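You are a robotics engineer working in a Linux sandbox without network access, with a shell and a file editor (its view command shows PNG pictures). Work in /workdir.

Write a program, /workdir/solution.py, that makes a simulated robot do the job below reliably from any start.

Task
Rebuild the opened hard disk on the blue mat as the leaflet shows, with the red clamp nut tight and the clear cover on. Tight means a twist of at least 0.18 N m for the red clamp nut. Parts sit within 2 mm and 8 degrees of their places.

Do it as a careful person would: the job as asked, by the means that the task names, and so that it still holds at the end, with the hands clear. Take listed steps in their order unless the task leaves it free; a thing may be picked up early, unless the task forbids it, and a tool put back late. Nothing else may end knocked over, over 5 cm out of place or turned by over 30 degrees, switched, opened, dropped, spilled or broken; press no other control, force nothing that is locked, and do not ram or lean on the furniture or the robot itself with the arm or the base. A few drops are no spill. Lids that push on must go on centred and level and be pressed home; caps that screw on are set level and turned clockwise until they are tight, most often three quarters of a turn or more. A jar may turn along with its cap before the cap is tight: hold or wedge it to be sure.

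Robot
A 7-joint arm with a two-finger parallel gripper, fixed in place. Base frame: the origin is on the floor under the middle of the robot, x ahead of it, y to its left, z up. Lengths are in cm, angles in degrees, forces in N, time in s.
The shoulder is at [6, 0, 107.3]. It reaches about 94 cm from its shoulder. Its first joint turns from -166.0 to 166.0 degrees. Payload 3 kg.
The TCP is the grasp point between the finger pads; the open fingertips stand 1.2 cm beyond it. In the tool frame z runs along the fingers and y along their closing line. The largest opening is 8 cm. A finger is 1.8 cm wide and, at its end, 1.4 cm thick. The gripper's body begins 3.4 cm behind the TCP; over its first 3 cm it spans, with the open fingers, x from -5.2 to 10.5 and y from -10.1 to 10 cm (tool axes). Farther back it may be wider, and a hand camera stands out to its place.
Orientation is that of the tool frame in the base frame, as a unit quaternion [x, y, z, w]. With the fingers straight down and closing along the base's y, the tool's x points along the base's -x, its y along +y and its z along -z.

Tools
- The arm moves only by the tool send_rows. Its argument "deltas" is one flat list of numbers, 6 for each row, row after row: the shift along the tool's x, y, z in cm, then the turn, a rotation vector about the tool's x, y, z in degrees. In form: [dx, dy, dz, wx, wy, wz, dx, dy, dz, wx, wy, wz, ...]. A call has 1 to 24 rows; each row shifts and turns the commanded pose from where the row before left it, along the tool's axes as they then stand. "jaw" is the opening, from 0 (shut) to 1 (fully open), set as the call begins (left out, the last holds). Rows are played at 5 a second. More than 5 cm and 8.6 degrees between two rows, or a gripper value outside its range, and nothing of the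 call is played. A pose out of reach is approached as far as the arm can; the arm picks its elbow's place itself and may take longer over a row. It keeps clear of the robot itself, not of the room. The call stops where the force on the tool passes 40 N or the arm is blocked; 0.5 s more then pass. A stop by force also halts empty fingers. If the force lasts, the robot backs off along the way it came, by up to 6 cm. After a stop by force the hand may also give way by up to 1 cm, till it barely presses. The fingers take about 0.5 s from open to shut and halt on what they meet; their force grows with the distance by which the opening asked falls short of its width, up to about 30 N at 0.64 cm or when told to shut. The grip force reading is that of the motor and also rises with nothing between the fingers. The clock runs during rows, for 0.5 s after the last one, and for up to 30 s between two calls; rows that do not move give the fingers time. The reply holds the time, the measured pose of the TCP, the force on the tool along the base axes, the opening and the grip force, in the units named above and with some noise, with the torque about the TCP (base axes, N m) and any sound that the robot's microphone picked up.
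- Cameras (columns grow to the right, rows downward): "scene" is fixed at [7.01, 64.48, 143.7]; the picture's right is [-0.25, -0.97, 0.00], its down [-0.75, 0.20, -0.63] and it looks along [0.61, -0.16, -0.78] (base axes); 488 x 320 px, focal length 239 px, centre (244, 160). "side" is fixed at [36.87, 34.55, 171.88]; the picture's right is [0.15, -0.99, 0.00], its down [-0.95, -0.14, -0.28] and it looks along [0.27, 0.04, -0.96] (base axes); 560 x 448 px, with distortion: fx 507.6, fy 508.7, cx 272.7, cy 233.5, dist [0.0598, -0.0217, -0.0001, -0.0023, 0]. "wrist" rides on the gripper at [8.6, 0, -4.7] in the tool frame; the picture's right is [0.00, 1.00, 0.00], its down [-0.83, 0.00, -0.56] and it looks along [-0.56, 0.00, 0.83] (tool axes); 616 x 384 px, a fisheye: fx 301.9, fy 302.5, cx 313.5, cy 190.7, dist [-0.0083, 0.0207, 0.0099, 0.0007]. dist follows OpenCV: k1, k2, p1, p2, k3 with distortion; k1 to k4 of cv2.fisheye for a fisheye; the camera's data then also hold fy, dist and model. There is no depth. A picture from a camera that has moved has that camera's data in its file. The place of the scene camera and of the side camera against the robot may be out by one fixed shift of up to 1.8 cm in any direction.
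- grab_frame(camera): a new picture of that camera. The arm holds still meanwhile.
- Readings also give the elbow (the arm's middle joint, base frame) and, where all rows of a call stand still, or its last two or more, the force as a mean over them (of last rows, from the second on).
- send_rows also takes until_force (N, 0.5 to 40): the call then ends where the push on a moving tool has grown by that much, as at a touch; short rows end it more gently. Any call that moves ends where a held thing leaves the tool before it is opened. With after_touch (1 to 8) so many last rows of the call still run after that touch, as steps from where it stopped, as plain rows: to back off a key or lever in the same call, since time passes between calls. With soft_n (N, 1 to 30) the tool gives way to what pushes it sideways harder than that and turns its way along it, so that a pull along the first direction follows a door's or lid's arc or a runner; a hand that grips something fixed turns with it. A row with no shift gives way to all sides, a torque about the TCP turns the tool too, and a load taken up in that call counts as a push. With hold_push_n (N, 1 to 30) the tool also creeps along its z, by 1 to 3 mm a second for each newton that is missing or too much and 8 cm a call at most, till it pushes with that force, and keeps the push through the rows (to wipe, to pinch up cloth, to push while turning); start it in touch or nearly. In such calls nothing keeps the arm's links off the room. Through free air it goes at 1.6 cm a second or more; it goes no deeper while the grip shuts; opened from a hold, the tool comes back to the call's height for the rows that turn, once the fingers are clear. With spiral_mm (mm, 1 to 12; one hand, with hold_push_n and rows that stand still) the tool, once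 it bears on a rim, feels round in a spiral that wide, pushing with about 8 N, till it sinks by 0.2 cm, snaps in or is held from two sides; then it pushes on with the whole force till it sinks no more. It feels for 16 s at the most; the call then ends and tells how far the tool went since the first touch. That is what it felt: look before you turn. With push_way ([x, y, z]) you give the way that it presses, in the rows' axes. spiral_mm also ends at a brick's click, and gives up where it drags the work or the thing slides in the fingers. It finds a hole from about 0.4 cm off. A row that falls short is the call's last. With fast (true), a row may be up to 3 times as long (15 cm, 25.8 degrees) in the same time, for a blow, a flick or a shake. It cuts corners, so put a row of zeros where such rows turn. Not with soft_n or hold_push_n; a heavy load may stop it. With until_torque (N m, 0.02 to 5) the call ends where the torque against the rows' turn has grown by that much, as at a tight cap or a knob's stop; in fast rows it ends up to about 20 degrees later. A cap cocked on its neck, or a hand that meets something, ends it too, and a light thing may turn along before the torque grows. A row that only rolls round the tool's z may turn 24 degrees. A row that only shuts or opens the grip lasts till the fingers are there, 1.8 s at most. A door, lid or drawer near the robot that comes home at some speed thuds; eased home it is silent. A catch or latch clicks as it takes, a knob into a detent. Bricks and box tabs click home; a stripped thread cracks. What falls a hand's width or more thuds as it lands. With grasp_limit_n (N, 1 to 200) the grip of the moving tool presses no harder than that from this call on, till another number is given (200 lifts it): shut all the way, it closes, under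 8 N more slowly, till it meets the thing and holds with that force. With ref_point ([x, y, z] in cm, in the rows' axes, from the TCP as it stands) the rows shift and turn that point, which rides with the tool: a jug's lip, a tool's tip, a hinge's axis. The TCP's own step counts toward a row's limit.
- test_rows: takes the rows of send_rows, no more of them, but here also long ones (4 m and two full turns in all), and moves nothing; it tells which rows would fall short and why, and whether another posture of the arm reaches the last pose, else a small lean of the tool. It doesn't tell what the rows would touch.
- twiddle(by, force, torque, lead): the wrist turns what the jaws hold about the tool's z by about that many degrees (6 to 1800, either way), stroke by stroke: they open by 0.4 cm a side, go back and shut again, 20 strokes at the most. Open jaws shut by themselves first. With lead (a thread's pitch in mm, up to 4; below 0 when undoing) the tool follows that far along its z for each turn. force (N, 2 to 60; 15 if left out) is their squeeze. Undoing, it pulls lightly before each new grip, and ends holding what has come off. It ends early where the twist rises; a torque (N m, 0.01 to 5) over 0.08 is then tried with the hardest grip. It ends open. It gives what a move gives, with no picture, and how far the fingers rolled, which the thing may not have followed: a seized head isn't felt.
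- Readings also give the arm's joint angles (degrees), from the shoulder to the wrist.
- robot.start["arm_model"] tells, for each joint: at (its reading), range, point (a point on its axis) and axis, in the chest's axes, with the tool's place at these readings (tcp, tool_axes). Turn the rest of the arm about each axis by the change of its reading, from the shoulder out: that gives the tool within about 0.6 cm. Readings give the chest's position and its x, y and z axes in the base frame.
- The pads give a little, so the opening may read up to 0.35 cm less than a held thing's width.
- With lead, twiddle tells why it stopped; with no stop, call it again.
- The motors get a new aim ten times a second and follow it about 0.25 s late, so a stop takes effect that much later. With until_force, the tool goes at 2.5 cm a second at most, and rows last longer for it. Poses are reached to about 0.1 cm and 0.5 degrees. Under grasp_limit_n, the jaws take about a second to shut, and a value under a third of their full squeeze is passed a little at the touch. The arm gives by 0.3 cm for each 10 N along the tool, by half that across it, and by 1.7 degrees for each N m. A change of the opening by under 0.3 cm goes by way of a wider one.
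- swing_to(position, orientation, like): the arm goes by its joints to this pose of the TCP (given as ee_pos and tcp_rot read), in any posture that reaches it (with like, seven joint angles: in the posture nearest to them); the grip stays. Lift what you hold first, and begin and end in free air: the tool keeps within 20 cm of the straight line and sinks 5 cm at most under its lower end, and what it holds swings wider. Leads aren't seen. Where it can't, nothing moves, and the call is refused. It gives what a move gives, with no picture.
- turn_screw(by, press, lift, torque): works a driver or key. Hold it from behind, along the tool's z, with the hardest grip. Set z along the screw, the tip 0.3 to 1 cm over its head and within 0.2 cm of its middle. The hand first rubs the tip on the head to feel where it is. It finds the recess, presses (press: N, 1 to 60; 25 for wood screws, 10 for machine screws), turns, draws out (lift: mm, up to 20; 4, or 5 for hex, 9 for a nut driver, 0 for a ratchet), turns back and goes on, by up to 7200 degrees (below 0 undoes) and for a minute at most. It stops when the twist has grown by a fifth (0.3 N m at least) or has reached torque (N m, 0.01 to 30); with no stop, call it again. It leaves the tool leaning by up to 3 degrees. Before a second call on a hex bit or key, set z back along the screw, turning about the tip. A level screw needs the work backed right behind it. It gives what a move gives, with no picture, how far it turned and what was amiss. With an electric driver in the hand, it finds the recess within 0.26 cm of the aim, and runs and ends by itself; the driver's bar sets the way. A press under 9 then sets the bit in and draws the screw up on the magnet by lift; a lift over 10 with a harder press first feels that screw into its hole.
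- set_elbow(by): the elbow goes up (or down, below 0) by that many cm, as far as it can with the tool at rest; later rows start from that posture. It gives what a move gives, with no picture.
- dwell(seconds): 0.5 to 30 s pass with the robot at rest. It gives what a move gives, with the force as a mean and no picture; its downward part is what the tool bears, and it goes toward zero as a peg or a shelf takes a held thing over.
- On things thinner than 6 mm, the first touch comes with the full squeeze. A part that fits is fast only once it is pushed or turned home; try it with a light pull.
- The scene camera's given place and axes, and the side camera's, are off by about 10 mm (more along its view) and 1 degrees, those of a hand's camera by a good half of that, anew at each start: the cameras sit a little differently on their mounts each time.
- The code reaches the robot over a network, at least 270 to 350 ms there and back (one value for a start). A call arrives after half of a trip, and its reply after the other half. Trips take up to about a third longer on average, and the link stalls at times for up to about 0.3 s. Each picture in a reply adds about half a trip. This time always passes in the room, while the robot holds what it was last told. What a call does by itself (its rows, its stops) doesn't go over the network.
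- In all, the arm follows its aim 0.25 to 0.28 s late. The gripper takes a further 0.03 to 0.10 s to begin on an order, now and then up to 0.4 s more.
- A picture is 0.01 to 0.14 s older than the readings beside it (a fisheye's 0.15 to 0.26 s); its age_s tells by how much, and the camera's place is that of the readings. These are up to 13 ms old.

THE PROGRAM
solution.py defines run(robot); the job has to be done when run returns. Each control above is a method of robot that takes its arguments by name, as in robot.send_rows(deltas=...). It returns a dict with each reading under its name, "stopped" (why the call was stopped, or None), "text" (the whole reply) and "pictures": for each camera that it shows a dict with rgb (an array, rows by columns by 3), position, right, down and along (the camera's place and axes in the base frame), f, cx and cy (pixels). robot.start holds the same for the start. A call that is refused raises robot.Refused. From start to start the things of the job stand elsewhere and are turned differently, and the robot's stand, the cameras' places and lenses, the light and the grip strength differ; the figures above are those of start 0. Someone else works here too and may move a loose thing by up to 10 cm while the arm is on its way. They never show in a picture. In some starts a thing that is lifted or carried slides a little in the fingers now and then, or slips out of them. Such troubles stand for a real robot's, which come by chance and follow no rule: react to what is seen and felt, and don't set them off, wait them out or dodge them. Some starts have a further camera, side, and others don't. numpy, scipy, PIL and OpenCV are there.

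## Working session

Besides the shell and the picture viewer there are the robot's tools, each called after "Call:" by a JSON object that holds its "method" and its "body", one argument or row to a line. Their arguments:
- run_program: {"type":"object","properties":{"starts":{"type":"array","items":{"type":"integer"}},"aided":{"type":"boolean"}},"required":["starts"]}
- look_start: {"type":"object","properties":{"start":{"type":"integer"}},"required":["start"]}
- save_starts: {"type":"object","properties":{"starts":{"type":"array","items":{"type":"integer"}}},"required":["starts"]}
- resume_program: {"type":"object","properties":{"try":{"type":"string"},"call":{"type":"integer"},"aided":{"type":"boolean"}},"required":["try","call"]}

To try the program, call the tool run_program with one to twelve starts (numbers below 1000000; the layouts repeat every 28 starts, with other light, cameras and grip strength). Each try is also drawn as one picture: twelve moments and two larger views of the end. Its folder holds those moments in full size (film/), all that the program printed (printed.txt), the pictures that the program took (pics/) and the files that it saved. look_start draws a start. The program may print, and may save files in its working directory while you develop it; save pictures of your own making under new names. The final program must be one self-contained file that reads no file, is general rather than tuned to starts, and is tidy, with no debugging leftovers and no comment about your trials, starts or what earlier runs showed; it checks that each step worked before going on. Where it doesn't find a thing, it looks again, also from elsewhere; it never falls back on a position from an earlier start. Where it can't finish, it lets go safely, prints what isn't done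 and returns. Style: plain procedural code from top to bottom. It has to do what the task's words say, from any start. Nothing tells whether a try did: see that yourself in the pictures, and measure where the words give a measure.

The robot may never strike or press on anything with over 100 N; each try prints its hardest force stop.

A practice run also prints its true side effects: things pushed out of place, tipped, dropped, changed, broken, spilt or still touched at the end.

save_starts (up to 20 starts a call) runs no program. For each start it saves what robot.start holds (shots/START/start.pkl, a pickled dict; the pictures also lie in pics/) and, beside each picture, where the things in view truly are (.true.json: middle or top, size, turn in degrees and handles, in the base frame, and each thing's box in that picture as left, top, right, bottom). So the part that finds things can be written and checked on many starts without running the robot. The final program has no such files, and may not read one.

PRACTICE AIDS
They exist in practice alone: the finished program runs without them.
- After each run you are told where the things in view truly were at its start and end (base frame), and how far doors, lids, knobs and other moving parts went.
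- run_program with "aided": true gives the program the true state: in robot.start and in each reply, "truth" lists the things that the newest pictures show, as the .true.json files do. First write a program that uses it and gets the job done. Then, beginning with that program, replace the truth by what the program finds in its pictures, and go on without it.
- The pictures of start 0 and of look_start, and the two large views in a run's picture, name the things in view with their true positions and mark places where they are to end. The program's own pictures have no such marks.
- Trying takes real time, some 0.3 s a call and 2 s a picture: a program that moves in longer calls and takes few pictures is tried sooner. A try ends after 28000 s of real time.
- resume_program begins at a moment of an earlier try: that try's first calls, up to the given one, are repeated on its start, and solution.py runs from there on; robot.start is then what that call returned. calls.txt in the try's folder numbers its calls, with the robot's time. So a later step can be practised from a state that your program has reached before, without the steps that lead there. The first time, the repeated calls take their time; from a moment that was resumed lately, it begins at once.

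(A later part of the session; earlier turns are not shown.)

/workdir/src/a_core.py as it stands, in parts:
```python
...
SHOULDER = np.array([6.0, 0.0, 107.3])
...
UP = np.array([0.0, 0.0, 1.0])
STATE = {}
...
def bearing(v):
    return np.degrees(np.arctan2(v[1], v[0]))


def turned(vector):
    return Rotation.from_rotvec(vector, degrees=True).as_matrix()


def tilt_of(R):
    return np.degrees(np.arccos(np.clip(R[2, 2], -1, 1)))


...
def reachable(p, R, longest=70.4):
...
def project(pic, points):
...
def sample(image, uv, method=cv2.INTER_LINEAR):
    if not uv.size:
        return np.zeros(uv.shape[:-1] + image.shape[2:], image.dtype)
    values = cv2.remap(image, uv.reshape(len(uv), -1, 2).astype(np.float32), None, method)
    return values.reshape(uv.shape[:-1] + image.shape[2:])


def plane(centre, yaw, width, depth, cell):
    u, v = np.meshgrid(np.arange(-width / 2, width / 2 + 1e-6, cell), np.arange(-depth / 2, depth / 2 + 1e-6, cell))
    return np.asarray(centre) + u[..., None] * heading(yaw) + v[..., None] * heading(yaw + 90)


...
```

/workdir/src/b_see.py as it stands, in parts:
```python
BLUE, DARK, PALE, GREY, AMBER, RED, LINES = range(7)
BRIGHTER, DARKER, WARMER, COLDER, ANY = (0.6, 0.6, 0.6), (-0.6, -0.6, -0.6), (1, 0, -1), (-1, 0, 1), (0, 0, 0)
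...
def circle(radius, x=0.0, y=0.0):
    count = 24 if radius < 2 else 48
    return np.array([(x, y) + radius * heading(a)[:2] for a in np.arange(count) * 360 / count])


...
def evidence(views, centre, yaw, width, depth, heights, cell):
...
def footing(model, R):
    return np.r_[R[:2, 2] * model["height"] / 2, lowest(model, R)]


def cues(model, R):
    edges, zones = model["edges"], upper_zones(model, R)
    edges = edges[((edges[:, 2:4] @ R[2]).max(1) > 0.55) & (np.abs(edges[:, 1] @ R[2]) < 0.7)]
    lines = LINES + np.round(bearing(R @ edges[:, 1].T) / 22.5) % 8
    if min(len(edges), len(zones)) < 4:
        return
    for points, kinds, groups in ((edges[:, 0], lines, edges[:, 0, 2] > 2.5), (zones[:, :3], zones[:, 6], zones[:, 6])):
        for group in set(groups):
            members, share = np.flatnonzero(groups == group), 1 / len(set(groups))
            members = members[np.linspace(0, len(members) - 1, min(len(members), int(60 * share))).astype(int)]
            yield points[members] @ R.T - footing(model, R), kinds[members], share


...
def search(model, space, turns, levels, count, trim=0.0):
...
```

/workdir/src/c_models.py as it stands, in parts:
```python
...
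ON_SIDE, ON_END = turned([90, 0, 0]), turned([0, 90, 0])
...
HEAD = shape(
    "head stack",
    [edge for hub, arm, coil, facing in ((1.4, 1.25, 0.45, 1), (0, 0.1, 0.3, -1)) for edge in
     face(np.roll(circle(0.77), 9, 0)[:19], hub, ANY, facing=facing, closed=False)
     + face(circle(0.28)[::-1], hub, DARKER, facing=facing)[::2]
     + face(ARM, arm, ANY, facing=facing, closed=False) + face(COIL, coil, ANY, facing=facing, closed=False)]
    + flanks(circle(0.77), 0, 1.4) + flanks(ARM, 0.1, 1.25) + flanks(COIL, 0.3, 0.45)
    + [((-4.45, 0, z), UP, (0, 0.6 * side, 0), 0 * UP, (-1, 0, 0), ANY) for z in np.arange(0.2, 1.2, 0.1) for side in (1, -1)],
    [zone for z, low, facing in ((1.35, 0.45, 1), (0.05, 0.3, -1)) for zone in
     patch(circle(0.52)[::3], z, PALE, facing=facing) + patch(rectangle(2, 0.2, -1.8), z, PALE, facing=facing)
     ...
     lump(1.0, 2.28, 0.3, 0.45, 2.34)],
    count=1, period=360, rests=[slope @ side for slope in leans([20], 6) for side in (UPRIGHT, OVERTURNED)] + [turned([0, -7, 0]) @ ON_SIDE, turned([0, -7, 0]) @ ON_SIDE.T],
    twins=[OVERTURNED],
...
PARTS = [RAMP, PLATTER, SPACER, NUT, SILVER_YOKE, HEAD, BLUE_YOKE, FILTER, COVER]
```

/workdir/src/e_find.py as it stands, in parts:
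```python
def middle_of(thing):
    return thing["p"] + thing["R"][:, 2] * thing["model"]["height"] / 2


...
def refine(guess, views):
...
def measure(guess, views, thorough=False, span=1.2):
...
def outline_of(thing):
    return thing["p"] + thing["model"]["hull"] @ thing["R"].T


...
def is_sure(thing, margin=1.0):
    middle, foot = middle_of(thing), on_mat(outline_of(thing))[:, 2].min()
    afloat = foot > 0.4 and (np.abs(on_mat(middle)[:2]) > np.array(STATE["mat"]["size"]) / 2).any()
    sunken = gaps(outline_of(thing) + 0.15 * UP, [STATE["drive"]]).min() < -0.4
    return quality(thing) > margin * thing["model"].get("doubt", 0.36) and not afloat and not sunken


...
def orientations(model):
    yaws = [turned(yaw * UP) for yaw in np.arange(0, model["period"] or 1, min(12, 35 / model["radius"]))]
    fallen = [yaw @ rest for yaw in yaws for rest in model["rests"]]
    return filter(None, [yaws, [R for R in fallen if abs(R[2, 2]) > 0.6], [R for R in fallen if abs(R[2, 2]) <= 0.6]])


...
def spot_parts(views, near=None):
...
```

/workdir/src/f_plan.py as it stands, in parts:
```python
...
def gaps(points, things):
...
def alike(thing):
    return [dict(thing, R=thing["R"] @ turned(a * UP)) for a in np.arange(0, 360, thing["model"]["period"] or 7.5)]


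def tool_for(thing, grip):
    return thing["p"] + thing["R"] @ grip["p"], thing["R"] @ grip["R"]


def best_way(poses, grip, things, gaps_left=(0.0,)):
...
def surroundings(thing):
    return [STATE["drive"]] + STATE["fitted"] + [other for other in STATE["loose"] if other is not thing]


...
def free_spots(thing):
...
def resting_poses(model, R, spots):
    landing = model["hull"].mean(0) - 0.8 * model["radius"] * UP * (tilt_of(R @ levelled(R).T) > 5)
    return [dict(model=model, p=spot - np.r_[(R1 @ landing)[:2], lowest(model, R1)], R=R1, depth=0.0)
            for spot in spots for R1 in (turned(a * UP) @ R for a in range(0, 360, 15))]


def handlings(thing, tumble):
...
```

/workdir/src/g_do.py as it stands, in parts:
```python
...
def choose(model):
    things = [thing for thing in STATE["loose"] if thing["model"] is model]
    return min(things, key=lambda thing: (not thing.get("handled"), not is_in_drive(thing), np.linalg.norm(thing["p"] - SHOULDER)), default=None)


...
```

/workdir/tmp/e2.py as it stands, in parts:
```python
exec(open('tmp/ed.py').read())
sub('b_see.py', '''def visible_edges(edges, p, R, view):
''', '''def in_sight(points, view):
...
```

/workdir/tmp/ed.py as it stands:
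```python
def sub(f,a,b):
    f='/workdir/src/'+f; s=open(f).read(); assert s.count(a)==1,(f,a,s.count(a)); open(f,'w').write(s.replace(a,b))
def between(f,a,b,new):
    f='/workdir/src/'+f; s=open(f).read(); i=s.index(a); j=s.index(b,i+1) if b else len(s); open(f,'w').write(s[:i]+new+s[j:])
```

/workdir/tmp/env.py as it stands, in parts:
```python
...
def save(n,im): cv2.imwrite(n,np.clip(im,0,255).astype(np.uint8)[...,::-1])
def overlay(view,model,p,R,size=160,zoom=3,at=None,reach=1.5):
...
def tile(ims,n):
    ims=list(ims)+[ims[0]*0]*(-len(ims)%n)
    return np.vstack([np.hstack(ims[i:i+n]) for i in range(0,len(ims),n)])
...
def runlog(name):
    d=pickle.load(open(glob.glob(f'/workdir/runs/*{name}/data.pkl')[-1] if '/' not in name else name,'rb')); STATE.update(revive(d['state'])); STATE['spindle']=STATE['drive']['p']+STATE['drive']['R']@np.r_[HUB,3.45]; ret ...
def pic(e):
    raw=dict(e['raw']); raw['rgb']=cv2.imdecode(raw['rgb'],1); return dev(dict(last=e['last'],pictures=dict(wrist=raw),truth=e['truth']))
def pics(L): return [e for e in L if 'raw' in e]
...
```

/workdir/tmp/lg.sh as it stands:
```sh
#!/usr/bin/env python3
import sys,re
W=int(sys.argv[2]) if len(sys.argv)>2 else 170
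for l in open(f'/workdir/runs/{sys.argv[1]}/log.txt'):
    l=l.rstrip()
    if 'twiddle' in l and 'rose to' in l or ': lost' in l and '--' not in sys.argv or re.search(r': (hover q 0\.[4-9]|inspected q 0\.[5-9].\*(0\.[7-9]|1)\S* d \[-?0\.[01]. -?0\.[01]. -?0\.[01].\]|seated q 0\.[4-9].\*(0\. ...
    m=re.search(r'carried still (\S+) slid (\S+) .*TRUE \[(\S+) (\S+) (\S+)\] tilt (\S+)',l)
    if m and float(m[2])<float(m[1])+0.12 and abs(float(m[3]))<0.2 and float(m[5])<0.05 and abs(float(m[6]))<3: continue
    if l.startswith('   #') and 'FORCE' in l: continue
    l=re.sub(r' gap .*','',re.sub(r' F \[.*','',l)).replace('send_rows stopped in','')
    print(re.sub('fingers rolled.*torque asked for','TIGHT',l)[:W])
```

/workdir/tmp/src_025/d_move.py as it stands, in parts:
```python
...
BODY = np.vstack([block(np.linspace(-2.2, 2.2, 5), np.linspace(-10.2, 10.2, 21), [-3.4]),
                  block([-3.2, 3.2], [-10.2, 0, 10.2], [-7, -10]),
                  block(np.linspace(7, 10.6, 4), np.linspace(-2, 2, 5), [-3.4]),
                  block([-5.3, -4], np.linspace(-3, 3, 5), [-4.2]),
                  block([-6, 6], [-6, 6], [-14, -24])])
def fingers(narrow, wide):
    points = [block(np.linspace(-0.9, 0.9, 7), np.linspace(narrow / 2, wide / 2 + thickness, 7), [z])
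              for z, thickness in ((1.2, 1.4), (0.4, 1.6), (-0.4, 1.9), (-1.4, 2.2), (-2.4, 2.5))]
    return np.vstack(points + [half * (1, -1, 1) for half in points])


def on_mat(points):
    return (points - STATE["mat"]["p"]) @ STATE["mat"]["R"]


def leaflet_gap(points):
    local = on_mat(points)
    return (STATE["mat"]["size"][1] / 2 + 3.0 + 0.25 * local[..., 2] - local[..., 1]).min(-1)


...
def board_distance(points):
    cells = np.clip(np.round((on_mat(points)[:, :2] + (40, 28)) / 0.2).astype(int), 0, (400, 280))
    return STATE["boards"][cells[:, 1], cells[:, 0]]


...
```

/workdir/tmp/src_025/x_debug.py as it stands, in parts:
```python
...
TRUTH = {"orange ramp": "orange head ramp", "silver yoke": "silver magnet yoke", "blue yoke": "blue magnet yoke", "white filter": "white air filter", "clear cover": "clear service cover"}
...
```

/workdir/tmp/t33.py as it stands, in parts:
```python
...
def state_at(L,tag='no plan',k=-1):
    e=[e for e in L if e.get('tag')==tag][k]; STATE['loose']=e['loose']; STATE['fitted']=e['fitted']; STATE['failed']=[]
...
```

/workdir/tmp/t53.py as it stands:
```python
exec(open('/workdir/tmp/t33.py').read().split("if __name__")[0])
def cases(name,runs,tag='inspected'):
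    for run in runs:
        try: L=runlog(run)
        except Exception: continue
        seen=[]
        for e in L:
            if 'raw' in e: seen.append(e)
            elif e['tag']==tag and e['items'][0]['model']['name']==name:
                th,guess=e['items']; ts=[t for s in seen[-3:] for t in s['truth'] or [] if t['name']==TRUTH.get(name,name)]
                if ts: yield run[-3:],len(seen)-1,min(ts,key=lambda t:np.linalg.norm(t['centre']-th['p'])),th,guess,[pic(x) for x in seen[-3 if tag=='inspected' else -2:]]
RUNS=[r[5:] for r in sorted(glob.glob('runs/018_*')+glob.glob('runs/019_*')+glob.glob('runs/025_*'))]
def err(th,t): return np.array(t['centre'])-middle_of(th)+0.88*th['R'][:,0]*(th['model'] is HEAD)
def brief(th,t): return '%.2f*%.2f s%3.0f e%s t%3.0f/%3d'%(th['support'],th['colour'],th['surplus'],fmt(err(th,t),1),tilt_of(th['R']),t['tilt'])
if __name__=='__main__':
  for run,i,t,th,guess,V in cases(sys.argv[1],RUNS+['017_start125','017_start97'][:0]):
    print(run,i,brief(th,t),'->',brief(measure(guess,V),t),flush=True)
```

View /workdir/tmp/a.png

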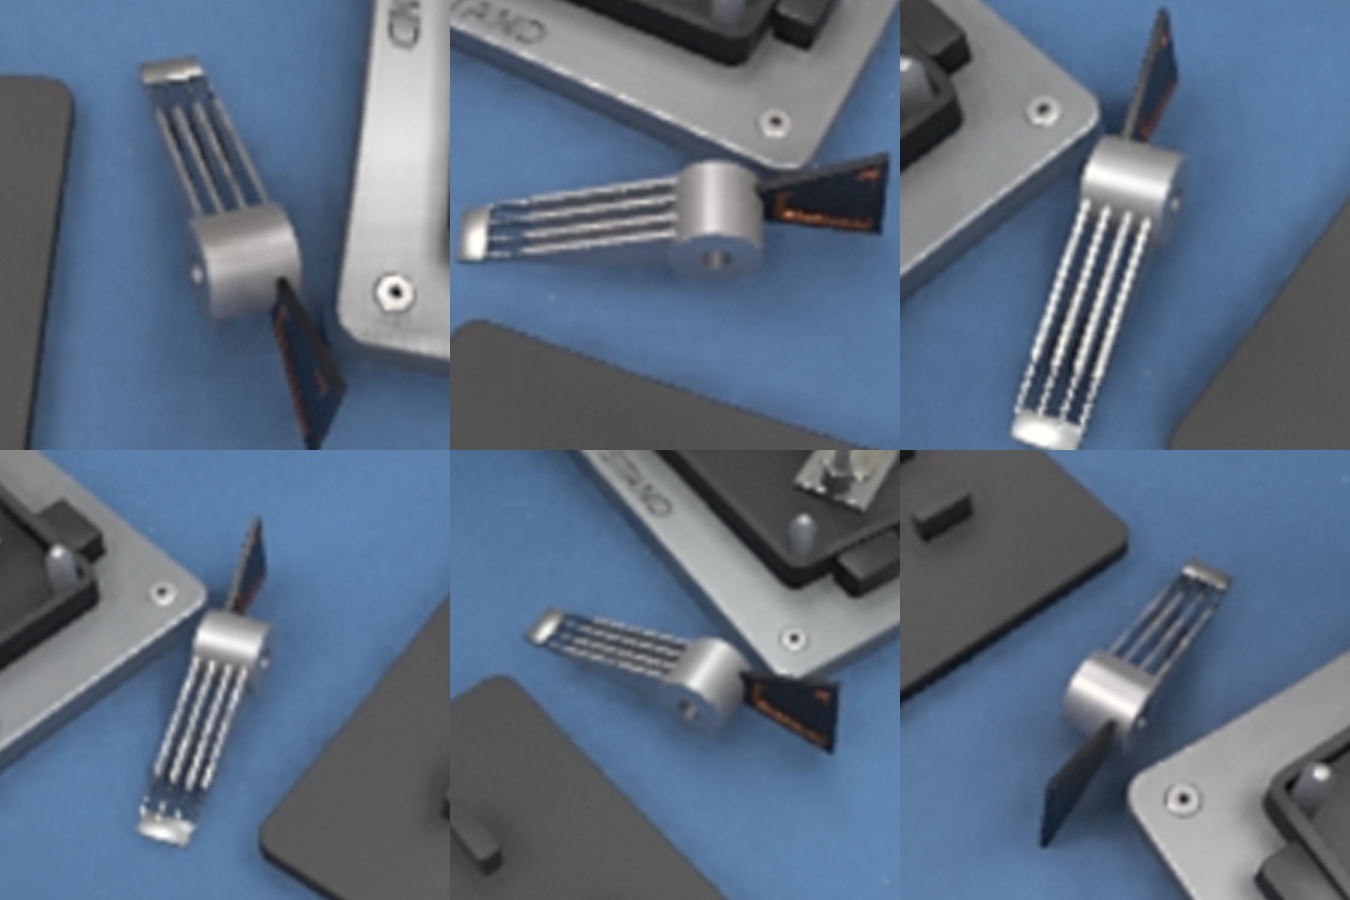

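```bash
cd /workdir; cat > tmp/t61.py <<'EOF'
exec(open('/workdir/tmp/t53.py').read().split("\nif __name__")[0])
L=runlog('031_start233'); P=pics(L)
t=[t for t in P[146]['truth'] if t['name']=='head stack'][0]
c=np.array(t['centre']); V=[pic(P[i]) for i in range(144,150)]
out=[]
for yaw in (27,207):
  for side in (ON_SIDE,ON_SIDE.T):
    R=turned(yaw*UP)@turned([0,-7,0])@side; g=dict(model=HEAD,p=c+R@[0.88,0,-0.7],R=R)
    th=refine(g,V); print(yaw,brief(th,t), np.degrees(np.arcsin(th['R'][2,0]))); out.append(th)
th=max(out,key=merit)
for VV in (V[:3],V[3:]): print(brief(refine(th,VV),t))
save('tmp/a.png',tile([overlay(v,HEAD,th['p'],th['R'],150,3,at=c) for v in V],3))
V=[pic(P[i]) for i in range(147,156)]; mat=STATE['mat']
space=evidence(V, c, mat['yaw'], 26,26, mat["p"][2] + np.arange(-0.3, 4.7, 0.3), 0.2)
for turns in orientations(HEAD):
    G=search(HEAD, space, turns, mat["p"][2] + np.array([-0.1, 3.7]), 5)
    for g in G:
        m=measure(g,V); print(err(g,t),'%.0f %.2f'%(tilt_of(g['R']),g['score']),'->',brief(m,t),is_sure(m))
EOF
python3 tmp/t61.py
```

```text
27 0.74*0.93 s199 e[0.2 0.0 0.2] t 90/ 90 11.0716422489943
27 0.50*0.71 s 62 e[0.0 -0.1 0.2] t 93/ 90 8.374509633293007
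207 0.32*0.51 s-47 e[0.0 -0.2 -0.2] t 90/ 90 9.355350598466176e-07
207 0.33*0.46 s-41 e[-0.0 -0.0 -0.2] t 90/ 90 -6.829641087724069e-07
0.76*0.95 s107 e[0.2 0.0 0.2] t 90/ 90
0.72*0.92 s 95 e[0.2 -0.0 0.2] t 90/ 90
[-0.17 -8.74 -0.24] 0 0.22 -> 0.41*0.64 s  9 e[-0.1 -9.1 -0.0] t180/ 90 False
[0.   0.24 0.06] 0 0.18 -> 0.42*0.45 s 16 e[0.3 0.0 0.1] t180/ 90 False
[ 4.07 -3.48 -0.24] 0 0.17 -> 0.41*0.47 s  6 e[3.9 -3.2 0.0] t156/ 90 False
[ 9.73 -2.46 -1.44] 0 0.16 -> 0.32*0.41 s-58 e[10.7 -2.7 -1.6] t180/ 90 False
[ 5.01 -9.41  0.06] 0 0.13 -> 0.43*0.60 s 23 e[3.6 -9.0 -0.3] t157/ 90 False
[-0.49 -8.28  0.06] 180 0.25 -> 0.33*0.59 s-55 e[-0.7 -8.2 0.2] t  0/ 90 False
[ 1.04 -2.07 -0.16] 160 0.21 -> 0.29*0.67 s-82 e[1.1 -2.2 0.1] t180/ 90 False
[ 3.41 -9.15  0.06] 180 0.20 -> 0.41*0.62 s  8 e[3.6 -9.4 0.0] t180/ 90 False
[ 4.8  -3.03 -0.16] 160 0.17 -> 0.36*0.94 s-26 e[5.2 -2.7 -0.4] t 90/ 90 False
[10.17 -2.45 -0.86] 160 0.17 -> 0.31*0.38 s-65 e[10.7 -2.6 -1.2] t  0/ 90 False
[ 7.94 -3.06 -0.34] 90 0.53 -> 0.47*0.95 s 55 e[8.0 -2.8 -0.1] t 90/ 90 False
[ 2.34 -3.06 -0.34] 90 0.52 -> 0.38*0.91 s-18 e[2.2 -2.7 -0.2] t 90/ 90 False
[ 0.23 -8.14 -0.64] 90 0.47 -> 0.45*0.89 s 24 e[0.4 -8.2 -0.8] t 90/ 90 False
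[  9.73 -12.18  -0.94] 90 0.47 -> 0.41*0.83 s  4 e[9.8 -12.7 -0.5] t 90/ 90 False
[-1.53  3.32 -0.04] 90 0.40 -> 0.26*0.91 s-77 e[-1.3 3.1 0.2] t 90/ 90 False
```

View /workdir/tmp/a.png

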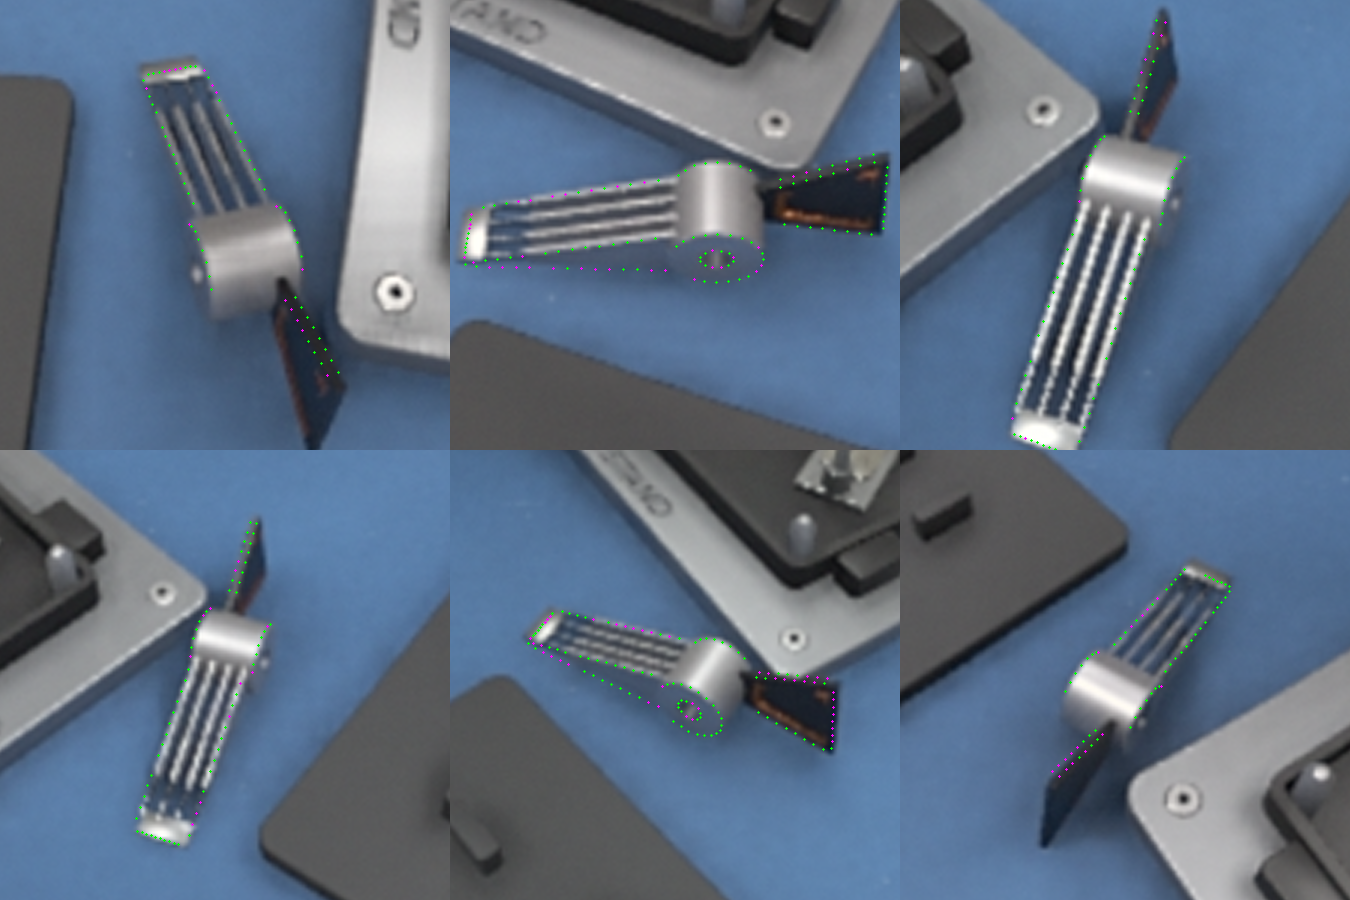

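```bash
cd /workdir; cat > tmp/t62.py <<'EOF'
exec(open('/workdir/tmp/t53.py').read().split("\nif __name__")[0])
L=runlog('031_start233'); P=pics(L)
t=[t for t in P[146]['truth'] if t['name']=='head stack'][0]
c=np.array(t['centre'])
V=[pic(P[i]) for i in range(147,156)]; mat=STATE['mat']
space=evidence(V, c, mat['yaw'], 26,26, mat["p"][2] + np.arange(-0.3, 4.7, 0.3), 0.2)
for pitch in (7,10):
    HEAD['rests'][-2:]=[turned([0,-pitch,0])@s for s in (ON_SIDE,ON_SIDE.T)]
    turns=list(orientations(HEAD))[-1]
    G=search(HEAD, space, turns, mat["p"][2] + np.array([-0.1, 3.7]), 16)
    for g in G:
        print(err(g,t),'%.0f %.2f'%(tilt_of(g['R']),g['score']),'%.2f'%gaps(outline_of(g)+0.15*UP,[STATE['drive']]).min(),'%.2f'%np.mean(gaps(g['p']+HEAD['edges'][:,0]@g['R'].T,[STATE['drive']])<-0.2))
    print()
for pts,k,sh in cues(HEAD,turned([0,-10,0])@ON_SIDE): print(len(pts),np.bincount(k.astype(int)),sh)
EOF
python3 tmp/t62.py
```

```text
[ 7.94 -3.06 -0.34] 90 0.53 -0.88 0.44
[ 2.34 -3.06 -0.34] 90 0.52 -0.87 0.44
[ 0.23 -8.14 -0.64] 90 0.47 -0.67 0.17
[  9.73 -12.18  -0.94] 90 0.47 -0.13 0.00
[-1.53  3.32 -0.04] 90 0.40 0.00 0.00
[-2.73  9.92 -0.34] 90 0.37 0.00 0.00
[-6.93  2.52 -0.34] 90 0.37 0.00 0.00
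[  4.47 -12.2   -0.94] 90 0.36 -0.52 0.06
[ 6.75 -8.06 -1.24] 90 0.34 0.38 0.00
[ 0.35  7.67 -0.04] 90 0.31 0.00 0.00
[-9.66  9.14 -0.04] 90 0.28 0.00 0.00
[-1.05 -5.26 -0.04] 90 0.18 -1.22 0.32
[12.67 -6.6  -0.64] 90 0.18 -0.88 0.32
[-13.01   0.87  -0.04] 90 0.15 0.00 0.00
[-13.27   6.22  -0.94] 90 0.14 1.13 0.00
[13.87 -1.28 -1.24] 90 0.09 1.29 0.00

[ 2.34 -3.06 -0.36] 90 0.52 -0.62 0.43
[ 7.94 -3.06 -0.36] 90 0.50 -0.87 0.43
[ 1.03 -8.15 -0.36] 90 0.44 -1.07 0.52
[  9.54 -11.9   -1.26] 90 0.42 0.41 0.00
[-4.05  6.87 -0.06] 90 0.38 0.00 0.00
[ 6.75 -8.25 -0.96] 90 0.36 -0.12 0.00
[-6.34  2.92 -0.96] 90 0.35 1.13 0.00
[  5.47 -12.2   -0.96] 90 0.34 -0.44 0.03
[ 0.14  0.05 -0.06] 90 0.31 0.38 0.00
[-2.13 10.4  -0.06] 90 0.29 0.00 0.00
[ 0.75  7.67 -0.06] 90 0.28 0.00 0.00
[-9.66  8.9  -0.06] 90 0.25 0.00 0.00
[12.67 -6.64 -0.66] 90 0.18 -0.62 0.26
[-12.35   0.97  -0.66] 90 0.18 0.63 0.00
[-1.17 -4.15 -0.96] 90 0.17 -0.33 0.03
[-13.27   6.22  -0.66] 90 0.13 0.43 0.00

60 [ 0  0  0  0  0  0 51  0  0  0  9] 1.0
5 [0 5] 0.5
15 [ 0  0  0 15] 0.5
```

```bash
cd /workdir; cat > tmp/t62.py <<'EOF'
exec(open('/workdir/tmp/t53.py').read().split("\nif __name__")[0])
L=runlog('031_start233'); P=pics(L)
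t=[t for t in P[146]['truth'] if t['name']=='head stack'][0]
c=np.array(t['centre'])
V=[pic(P[i]) for i in range(147,156)]; mat=STATE['mat']
space=evidence(V, c, mat['yaw'], 26,26, mat["p"][2] + np.arange(-0.3, 4.7, 0.3), 0.2)
R=turned(27*UP)@turned([0,-11,0])@ON_SIDE; th=refine(dict(model=HEAD,p=c+R@[0.88,0,-0.7],R=R),V)
ch=space['channels']; z=int(round((1.2+0.3)/0.3)); 
def at(pts):
    g=space['grid']; loc=(pts-g[0,0])@turned(space['yaw']*UP); return np.round((pts[:,2]-space['heights'][0])/0.3).astype(int),np.round(loc[:,1]/0.2).astype(int),np.round(loc[:,0]/0.2).astype(int)
Rl=turned(-space['yaw']*UP)@th['R']
for pts,k,sh in cues(HEAD,Rl):
    w=th['p']+(pts+footing(HEAD,Rl))@turned(space['yaw']*UP).T; i=at(w); print(k.astype(int)); print(ch[(k.astype(int),)+i])
ims=[]
for z in (2,4,6,8):
    ims.append(np.dstack([ch[DARK,z],ch[GREY,z],ch[PALE,z]])[35:95,35:95].astype(np.float32)); 
for z in (2,4,6,8):
    k=LINES+int(np.round(bearing(Rl[:,0])/22.5)%8); a=ch[k,z][35:95,35:95].astype(np.float32); ims.append(np.dstack([a,-a,0*a]))
save('tmp/a.png',cv2.resize(tile(ims,4),None,fx=5,fy=5,interpolation=0))
EOF
python3 tmp/t62.py
```

```text
[ 7  7  7  7  7  7  7  7  7  7  7  7  7  7  7  7  7  7  7  7  7  7  7  7  7  7  7  7  7  7  7  7  7  7  7  7  7  7  7  7  7  7  7  7  7  7  7  7  7  7  7 11 11 11 11 11 11 11 11 11]
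[ -77  -49  175  176  220  164 -144   94  188  235  135  154  140  191  185  186  161  175  182  171  201   76  -62   72  122  187  146  156  166  165  172  169  103  152  -14   26  114  134  143
  126  172  214  175   22  134  167  126  174  172  168   21  -20 -137   92   92  203  148   63   63 -113]
[1 1 1 1 1]
[181 221 225 177 247]
[3 3 3 3 3 3 3 3 3 3 3 3 3 3 3]
[254 245 249 248 254 254 255 254 254 254 254 254 254 254  27]
```

View /workdir/tmp/a.png

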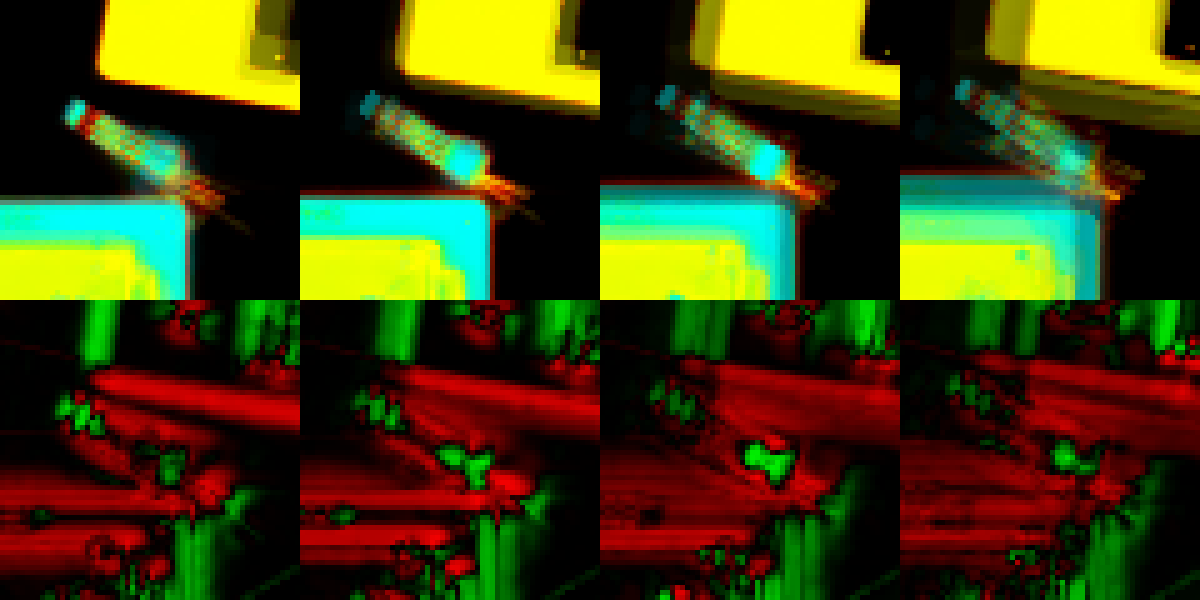

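```bash
cd /workdir; cp -r src tmp/src_031; cat > tmp/e3.py <<'EOF'
exec(open('tmp/ed.py').read())
sub('b_see.py', '''    for points, kinds, groups in ((edges[:, 0], lines, edges[:, 0, 2] > 2.5), (zones[:, :3], zones[:, 6], zones[:, 6])):
''', '''    families = 2 * (edges[:, 0, 2] > 2.5) + (np.abs(edges[:, 1, 0]) > 0.7)
    for points, kinds, groups in ((edges[:, 0], lines, families), (zones[:, :3], zones[:, 6], zones[:, 6])):
''')
sub('c_models.py', '''    + [((-4.45, 0, z), UP, (0, 0.6 * side, 0), 0 * UP, (-1, 0, 0), ANY) for z in np.arange(0.2, 1.2, 0.1) for side in (1, -1)],
''', '''    + [((x, y * side, z), UP, (0, 0.6 * side, 0), 0 * UP, (-1, 0, 0), ANY)
       for x, y in ((-4.45, 0), (0, 0.77)) for z in np.arange(0.2, 1.2, 0.15) for side in (1, -1)],
''')
sub('c_models.py', '''[turned([0, -7, 0]) @ ON_SIDE, turned([0, -7, 0]) @ ON_SIDE.T]''', '''[turned([0, -10, 0]) @ side for side in (ON_SIDE, ON_SIDE.T)]''')
EOF
python3 tmp/e3.py
cat > tmp/t63.py <<'EOF'
# re-run logged searches: python3 tmp/t63.py tag run...
exec(open('/workdir/tmp/t53.py').read().split("\nif __name__")[0])
def score(V):
    T={}
    for v in V:
        for t in v['truth'] or []: T[(t['name'],tuple(t['centre']))]=t
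    out=[]
    for th in STATE['loose']:
        n=th['model']['name']; ts=[t for t in T.values() if t['name']==TRUTH.get(n,n)]
        t=min(ts,key=lambda t:np.linalg.norm(err(th,t))) if ts else None
        if t is None or np.linalg.norm(err(th,t))>0.45 or abs(t['tilt']-tilt_of(th['R']))>12 and th['model']['period']: out.append('BAD %s %s'%(n,t and brief(th,t)))
    for m in PARTS:
        k=sum(o['model'] is m for o in STATE['loose']+STATE['fitted'])
        if k<m['count']: out.append('MISSING %s %s'%(m['name'],[(t['centre'],t['tilt']) for t in T.values() if t['name']==TRUTH.get(m['name'],m['name'])]))
    return out
if __name__=='__main__':
  for run in sys.argv[2:]:
    L=runlog(run); seen=[]; guess=None; first=True
    for e in L:
        if 'raw' in e: seen.append(e)
        elif e['tag']=='inspected': guess=e['items'][1]
        elif e['tag']=='plan': first=True; loose=e['loose']
        elif e['tag']==sys.argv[1] and first:
            t0=time.time(); first=False
            if e['tag']=='found': V=[pic(p) for p in seen[-14:]]; STATE['loose']=[]; STATE['fitted']=[]; spot_parts(V)
            else:
                V=[pic(p) for p in seen[-9:]]; STATE['fitted']=e['fitted']
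                STATE['loose']=[o for o in e['loose'] if o['model'] is not guess['model']]; spot_parts(V,middle_of(guess))
            print(run[-3:],len(seen),e['step'],'was',e['items'],'%.0fs'%(time.time()-t0),score(V),flush=True)
EOF
(python3 tmp/t63.py searched $(ls runs | grep -E "^(031)") > tmp/o1.txt 2>&1 &) ; python3 tmp/t63.py searched $(ls runs | grep -E "^(025|030)") > tmp/o2.txt 2>&1; sleep 20; cat tmp/o1.txt tmp/o2.txt | cut -c1-250
```

```text
225 30 orange ramp was [12] 16s []
225 47 orange ramp was [12] 12s []
225 140 head stack was [12] 11s []
225 165 blue yoke was [12] 10s []
225 196 white filter was [12] 9s []
228 31 orange ramp was [12] 13s []
228 151 white filter was [12] 9s []
Traceback (most recent call last):
  File "/workdir/tmp/t63.py", line 28, in <module>
    STATE['loose']=[o for o in e['loose'] if o['model'] is not guess['model']]; spot_parts(V,middle_of(guess))
                                                               ~~~~~^^^^^^^^^
TypeError: 'NoneType' object is not subscriptable
185 31 orange ramp was [12] 25s []
185 103 spacer ring was [12] 8s []
185 160 platter was [12] 14s []
185 203 head stack was [12] 11s []
185 234 blue yoke was [12] 8s []
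187 30 orange ramp was [12] 12s []
187 53 orange ramp was [12] 14s []
187 103 spacer ring was [12] 8s []
188 31 orange ramp was [12] 12s []
188 103 red clamp nut was [12] 6s []
188 124 silver yoke was [11] 66s []
188 192 white filter was [12] 11s []
190 48 spacer ring was [12] 9s []
190 160 clear cover was [11] 74s ['MISSING clear cover [([57.0, 48.2, 79.4], 5)]']
192 31 orange ramp was [12] 18s []
192 56 platter was [12] 13s []
192 158 white filter was [12] 9s []
192 195 white filter was [12] 9s []
193 31 orange ramp was [12] 12s []
193 76 spacer ring was [12] 8s []
193 112 platter was [12] 15s []
193 155 head stack was [11] 83s []
195 90 red clamp nut was [12] 7s []
195 130 head stack was [12] 12s []
195 155 blue yoke was [12] 15s []
237 48 spacer ring was [12] 9s []
237 117 head stack was [12] 12s []
249 48 spacer ring was [12] 9s []
250 108 head stack was [12] 12s []
```

```bash
cd /workdir; sed -i "s/if o\['model'\] is not guess\['model'\]\]; spot_parts(V,middle_of(guess))/if o['model']['name']!=e['step']]; spot_parts(V,guess and middle_of(guess))/" tmp/t63.py; (python3 tmp/t63.py searched 031_start2{30,33,34} > tmp/o1.txt 2>&1 &) ; python3 tmp/t63.py searched 031_start2{39,44,51} > tmp/o2.txt 2>&1; sleep 30; cat tmp/o1.txt tmp/o2.txt | cut -c1-250; tmp/lg.sh 031_start230 150 | head -12;  tmp/lg.sh 025_start190 150 | grep "clear co"
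```

```text
230 20 orange ramp was [12] 19s []
230 61 platter was [11] 29s ['MISSING spacer ring [([44.7, 43.1, 77.2], 0), ([55.8, 36.4, 77.0], 0)]']
230 75 spacer ring was [12] 9s []
230 123 silver yoke was [11] 66s ['MISSING silver yoke [([60.5, 30.8, 76.8], 0)]']
230 151 head stack was [12] 11s []
230 191 white filter was [12] 9s []
230 236 clear cover was [12] 19s []
233 36 orange ramp was [12] 39s []
239 26 orange ramp was [12] 16s []
239 43 orange ramp was [12] 14s []
239 106 platter was [12] 15s []
239 206 blue yoke was [12] 17s []
244 31 orange ramp was [12] 59s []
244 152 silver yoke was [12] 72s []
244 193 white filter was [12] 10s []
251 89 red clamp nut was [12] 7s []
251 110 silver yoke was [12] 9s []
53 #28 p13 None: found 11
102 #40 p19 orange r: searched 12
153 #61 p25 orange r: lowered [-0.02 0.01 -0.35] 0.21
159 #67 p25 orange r: lowered [0.00 0.00 -0.07] 0.22
161 #68 p25 orange r: lowered [0.01 0.01 -0.02] 0.20
303 #142 p48 platter: DROPPED row 6/11
312 #148 p51 platter: inspected q 0.20*0.52 TRUE [-1.4 1.8 1.1] z 77.0 tilt 33/0 d [-1.35 -0.26 0.28] r [-0 0 -0]
343 #166 p60 platter: searched 11
380 #172 p63 platter: inspected q 0.79*0.86 TRUE [-0.0 0.1 0.1] z 77.0 tilt 33/33 d [0.00 -0.00 0.04] r [-1 0 -0]
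444 #204 p74 spacer r: searched 12
479 #220 p79 spacer r: DROPPED row 1/8
489 #226 p82 spacer r: inspected q 0.68*0.91 d [-0.66 -0.25 1.29] r [0 0 -0]
990 #452 p147 clear co: DROPPED row 13/14
1002 #458 p150 clear co: inspected q 0.17*0.72 TRUE [-4.3 2.6 -0.1] z 79.4 tilt 5/0 d [-1.36 0.09 1.74] r [-0 -0 1]
1035 #476 p159 clear co: searched 11
1098 #495 p168 clear co: searched 11
1162 #514 p177 clear co: searched 12
1196 #520 p180 clear co: inspected q 0.36*0.80 TRUE [0.1 0.1 0.1] z 79.4 tilt 5/0 d [0.06 -0.33 -0.05] r [5 1 -0]
1202 #522 p181 clear co: hover q 0.27*1.00 TRUE [0.1 0.1 0.1] z 79.4 tilt 5/0 d [-0.05 0.02 0.00] r [-0 0 0]
1213 #530 p183 clear co: carried still 0.73 slid 0.73 n 20 [-0.00 0.00 -0.00] TRUE [-0.07 -0.12 -0.05] tilt 4
1219 #533 p183 clear co: lowered [-0.04 0.12 -0.41] 0.80
1221 #534 p183 clear co: lowered [0.01 0.08 -0.06] 0.74
1223 #535 p183 clear co: lowered [0.05 0.07 -0.04] 0.70
1224 #536 p183 clear co: lowered [-0.05 0.06 -0.09] 0.61
1226 #537 p183 clear co: lowered [0.03 0.11 -0.09] 0.52
1233 #543 p183 clear co: lowered [0.09 0.02 0.00] 0.79
1235 #544 p183 clear co: lowered [0.02 0.11 -0.11] 0.68
1237 #545 p183 clear co: lowered [0.04 0.07 -0.04] 0.64
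1239 #546 p183 clear co: lowered [0.02 0.07 -0.04] 0.60
1241 #547 p183 clear co: lowered [0.02 0.04 -0.04] 0.56
1248 #553 p183 clear co: lowered [0.05 0.02 -0.17] 0.59
1250 #554 p183 clear co: lowered [0.00 0.01 -0.03] 0.56
1252 #555 p183 clear co: lowered [0.04 0.05 -0.15] 0.41
1254 #556 p183 clear co: lowered [-0.01 0.00 0.00] 0.41
```

```bash
cd /workdir; cat tmp/o1.txt | tail -8 | cut -c1-200; tmp/lg.sh 031_start230 150 | grep "silver"; tmp/lg.sh 031_start244 150 | grep "silver"; grep -h "silver y: \(seated\|insp\)" runs/030_*/log.txt | cut -c1-110
```

```text
230 20 orange ramp was [12] 19s []
230 61 platter was [11] 29s ['MISSING spacer ring [([44.7, 43.1, 77.2], 0), ([55.8, 36.4, 77.0], 0)]']
230 75 spacer ring was [12] 9s []
230 123 silver yoke was [11] 66s ['MISSING silver yoke [([60.5, 30.8, 76.8], 0)]']
230 151 head stack was [12] 11s []
230 191 white filter was [12] 9s []
230 236 clear cover was [12] 19s []
233 36 orange ramp was [12] 39s []
763 #329 p110 silver y: DROPPED row 8/9
774 #335 p113 silver y: inspected q 0.38*0.82 TRUE [0.1 5.5 0.7] z 76.8 tilt 0/0 d [0.54 1.05 -0.01] r [0 0 -10]
809 #353 p122 silver y: searched 11
874 #372 p131 silver y: searched 12
1016 #431 p139 silver y: DROPPED row 4/9
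1028 #437 p142 silver y: inspected q 0.72*1.00 TRUE [-0.1 0.3 0.7] z 76.0 tilt 20/159 d [1.25 -0.13 0.07] r [155 -38 -7]
1064 #455 p151 silver y: searched 12
1105 #461 p154 silver y: inspected q 0.85*0.67 TRUE [-0.0 0.1 0.1] z 76.0 tilt 20/20 d [0.01 0.02 -0.03] r [-0 -0 -0]
615 #273 p85 silver y: inspected q 0.88*0.90 d [0.02 0.00 0.01] r [0 -0 0] 
657 #296 p90 silver y: seated q 0.80*0.87 d [-0.05 -0.01 -0.03] r [0 -0 -0] 
600 #255 p87 silver y: inspected q 0.89*0.88 d [0.02 -0.02 -0.01] r [0 -0 -0] 
637 #277 p92 silver y: seated q 0.80*0.84 d [-0.04 0.00 -0.02] r [0 -0 -0] 
605 #268 p84 silver y: inspected q 0.88*0.88 d [-0.01 -0.01 0.02] r [0 -0 -0] 
647 #291 p89 silver y: seated q 0.80*0.84 d [-0.02 -0.00 -0.06] r [0 -0 -0] 
530 #227 p75 silver y: inspected q 0.90*0.89 d [-0.02 0.04 -0.07] r [0 0 0] 
569 #249 p80 silver y: seated q 0.85*0.91 d [-0.05 -0.01 -0.03] r [0 -0 -0] 
598 #257 p82 silver y: inspected q 0.87*0.87 d [-0.02 0.01 0.03] r [-0 -0 0] 
635 #275 p87 silver y: seated q 0.85*0.88 d [-0.02 0.02 -0.03] r [0 -0 0] 
595 #269 p84 silver y: inspected q 0.79*0.90 d [-0.03 0.01 -0.00] r [0 0 -0] 
628 #288 p89 silver y: seated q 0.81*0.78 d [-0.03 0.01 -0.06] r [0 -0 0] 
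618 #266 p87 silver y: inspected q 0.85*0.87 d [0.02 -0.01 0.00] r [0 0 0] 
654 #287 p92 silver y: seated q 0.73*0.86 d [-0.04 -0.00 -0.04] r [0 0 -0] 
698 #321 p86 silver y: inspected q 0.88*0.91 d [0.01 -0.01 0.05] r [0 0 -0] 
735 #339 p91 silver y: seated q 0.78*0.84 d [-0.00 0.04 -0.02] r [0 -0 -0] 
```

```bash
cd /workdir; cat > tmp/t64.py <<'EOF'
exec(open('/workdir/tmp/t33.py').read().split("if __name__")[0])
from collections import Counter
L=runlog('031_start251'); state_at(L,'plan',-1); th=choose(HEAD); things=surroundings(th)
print(th['p'],on_mat(th['p']),bearing(th['R'][:,0]),STATE['mat']['size'],STATE['mat']['yaw'],np.linalg.norm((th['p']-SHOULDER)[:2]))
spots=free_spots(th); print([on_mat(s) for s in spots])
H=handlings(th,True); print(len(H))
for cost,grip,R in H[:14]:
    pick=best_way(alike(th),grip,things); C=Counter()
    for pose in resting_poses(HEAD,R,spots):
        p,Rt=tool_for(pose,grip); p=p+0.3*UP; body=p+BODY@Rt.T-0.3*UP; room=gaps(np.vstack([body,p+fingers(grip['width'],grip['width']+.55)@Rt.T]),things)
        k=(('unreach' if not reachable(p,Rt,71.4) else ''),('leaflet' if leaflet_gap(body)<0 else ''),('body' if room[:len(body)].min()<0.04 else ''),('fing' if room[len(body):].min()<0.04 else ''),'board' if ((on_mat(body)[:, 2] < 2.4) & (board_distance(body) < 1)).any() else '')
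        C[' '.join(k).split().__str__()]+=1
    print('%.1f'%cost,'pick %.1f'%pick['cost'],'lean %.0f'%tilt_of(-Rt),dict(C))
V=[pic(p) for p in pics(L)[:6]]; mat=STATE['mat']; grid=plane(mat['p'],mat['yaw'],72,50,0.08)
w=np.array([sample(v['clear'],project(v,grid))/((v['at']-grid)**2).sum(2)**3 for v in V]); im=np.array([sample(v['rgb'],project(v,grid)) for v in V]); im=np.take_along_axis(im,w.argmax(0)[None,...,None],0)[0].copy()
for s in spots: cv2.circle(im,tuple(int(x) for x in (on_mat(s)[:2]+(36,25))/0.08),8,(255,0,0),2)
save('tmp/a.png',im[::-1])
EOF
python3 tmp/t64.py; cat tmp/o1.txt | tail -4 | cut -c1-200
```

```text
[48.36 35.25 76.53] [ -8.23 -11.77   1.41] -100.64568119054425 [64.70027160644531, 39.24442672729492] 315.0 55.10433335839721
[array([ 24.65, -10.62,   0.  ]), array([ -8.35, -11.62,   0.  ]), array([-13.35, -13.62,   0.  ])]
76
-24.4 pick inf lean 81 {"['unreach', 'board']": 29, "['body', 'board']": 1, "['unreach']": 38, "['unreach', 'body', 'board']": 2, "['board']": 2}
-24.4 pick inf lean 81 {"['unreach', 'board']": 28, "['unreach', 'body', 'board']": 4, "['body', 'board']": 1, "['unreach']": 36, "['unreach', 'body']": 1, "['board']": 2}
-24.4 pick inf lean 81 {"['unreach', 'board']": 27, "['unreach', 'body', 'board']": 5, "['body', 'board']": 1, "['unreach']": 35, "['unreach', 'body']": 3, "['board']": 1}
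-24.4 pick inf lean 81 {"['unreach', 'body', 'board']": 3, "['board']": 2, "['body', 'board']": 1, "['unreach', 'board']": 31, "['unreach']": 34, "['unreach', 'body']": 1}
-24.4 pick inf lean 81 {"['unreach']": 34, "['unreach', 'board']": 29, "['unreach', 'body', 'board']": 4, "['board']": 3, "['unreach', 'body']": 2}
-24.1 pick inf lean 81 {"['unreach', 'board']": 29, "['unreach', 'body', 'board']": 3, "['body', 'board']": 1, "['unreach']": 36, "['unreach', 'body']": 1, "['board']": 2}
-24.1 pick inf lean 81 {"['unreach', 'board']": 29, "['unreach', 'body', 'board']": 4, "['body', 'board']": 1, "['unreach']": 35, "['unreach', 'body']": 2, "['board']": 1}
-24.1 pick 0.2 lean 81 {"['unreach', 'body', 'board']": 7, "['unreach', 'board']": 25, "['body', 'board']": 1, "['unreach']": 35, "['unreach', 'body']": 3, "['board']": 1}
-24.1 pick inf lean 81 {"['unreach', 'body', 'board']": 5, "['board']": 2, "['body', 'board']": 1, "['unreach', 'board']": 29, "['unreach']": 34, "['unreach', 'body']": 1}
-24.0 pick inf lean 81 {"['unreach']": 33, "['unreach', 'board']": 29, "['unreach', 'body', 'board']": 4, "['board']": 3, "['unreach', 'body']": 3}
-23.9 pick inf lean 81 {"['unreach', 'body', 'board']": 5, "['unreach', 'board']": 28, "['body', 'board']": 1, "['unreach']": 35, "['unreach', 'body']": 2, "['board']": 1}
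-23.8 pick inf lean 81 {"['unreach']": 33, "['unreach', 'board']": 28, "['unreach', 'body', 'board']": 5, "['board']": 3, "['unreach', 'body']": 3}
-23.8 pick 0.3 lean 81 {"['unreach', 'body', 'board']": 5, "['unreach', 'board']": 26, "['body', 'board']": 1, "['unreach']": 36, "['unreach', 'body']": 2, "['board']": 2}
-23.7 pick 0.1 lean 81 {"['unreach']": 34, "['unreach', 'body', 'board']": 6, "['unreach', 'board']": 26, "['board']": 3, "['unreach', 'body']": 3}
230 151 head stack was [12] 11s []
230 191 white filter was [12] 9s []
230 236 clear cover was [12] 19s []
233 36 orange ramp was [12] 39s []
```

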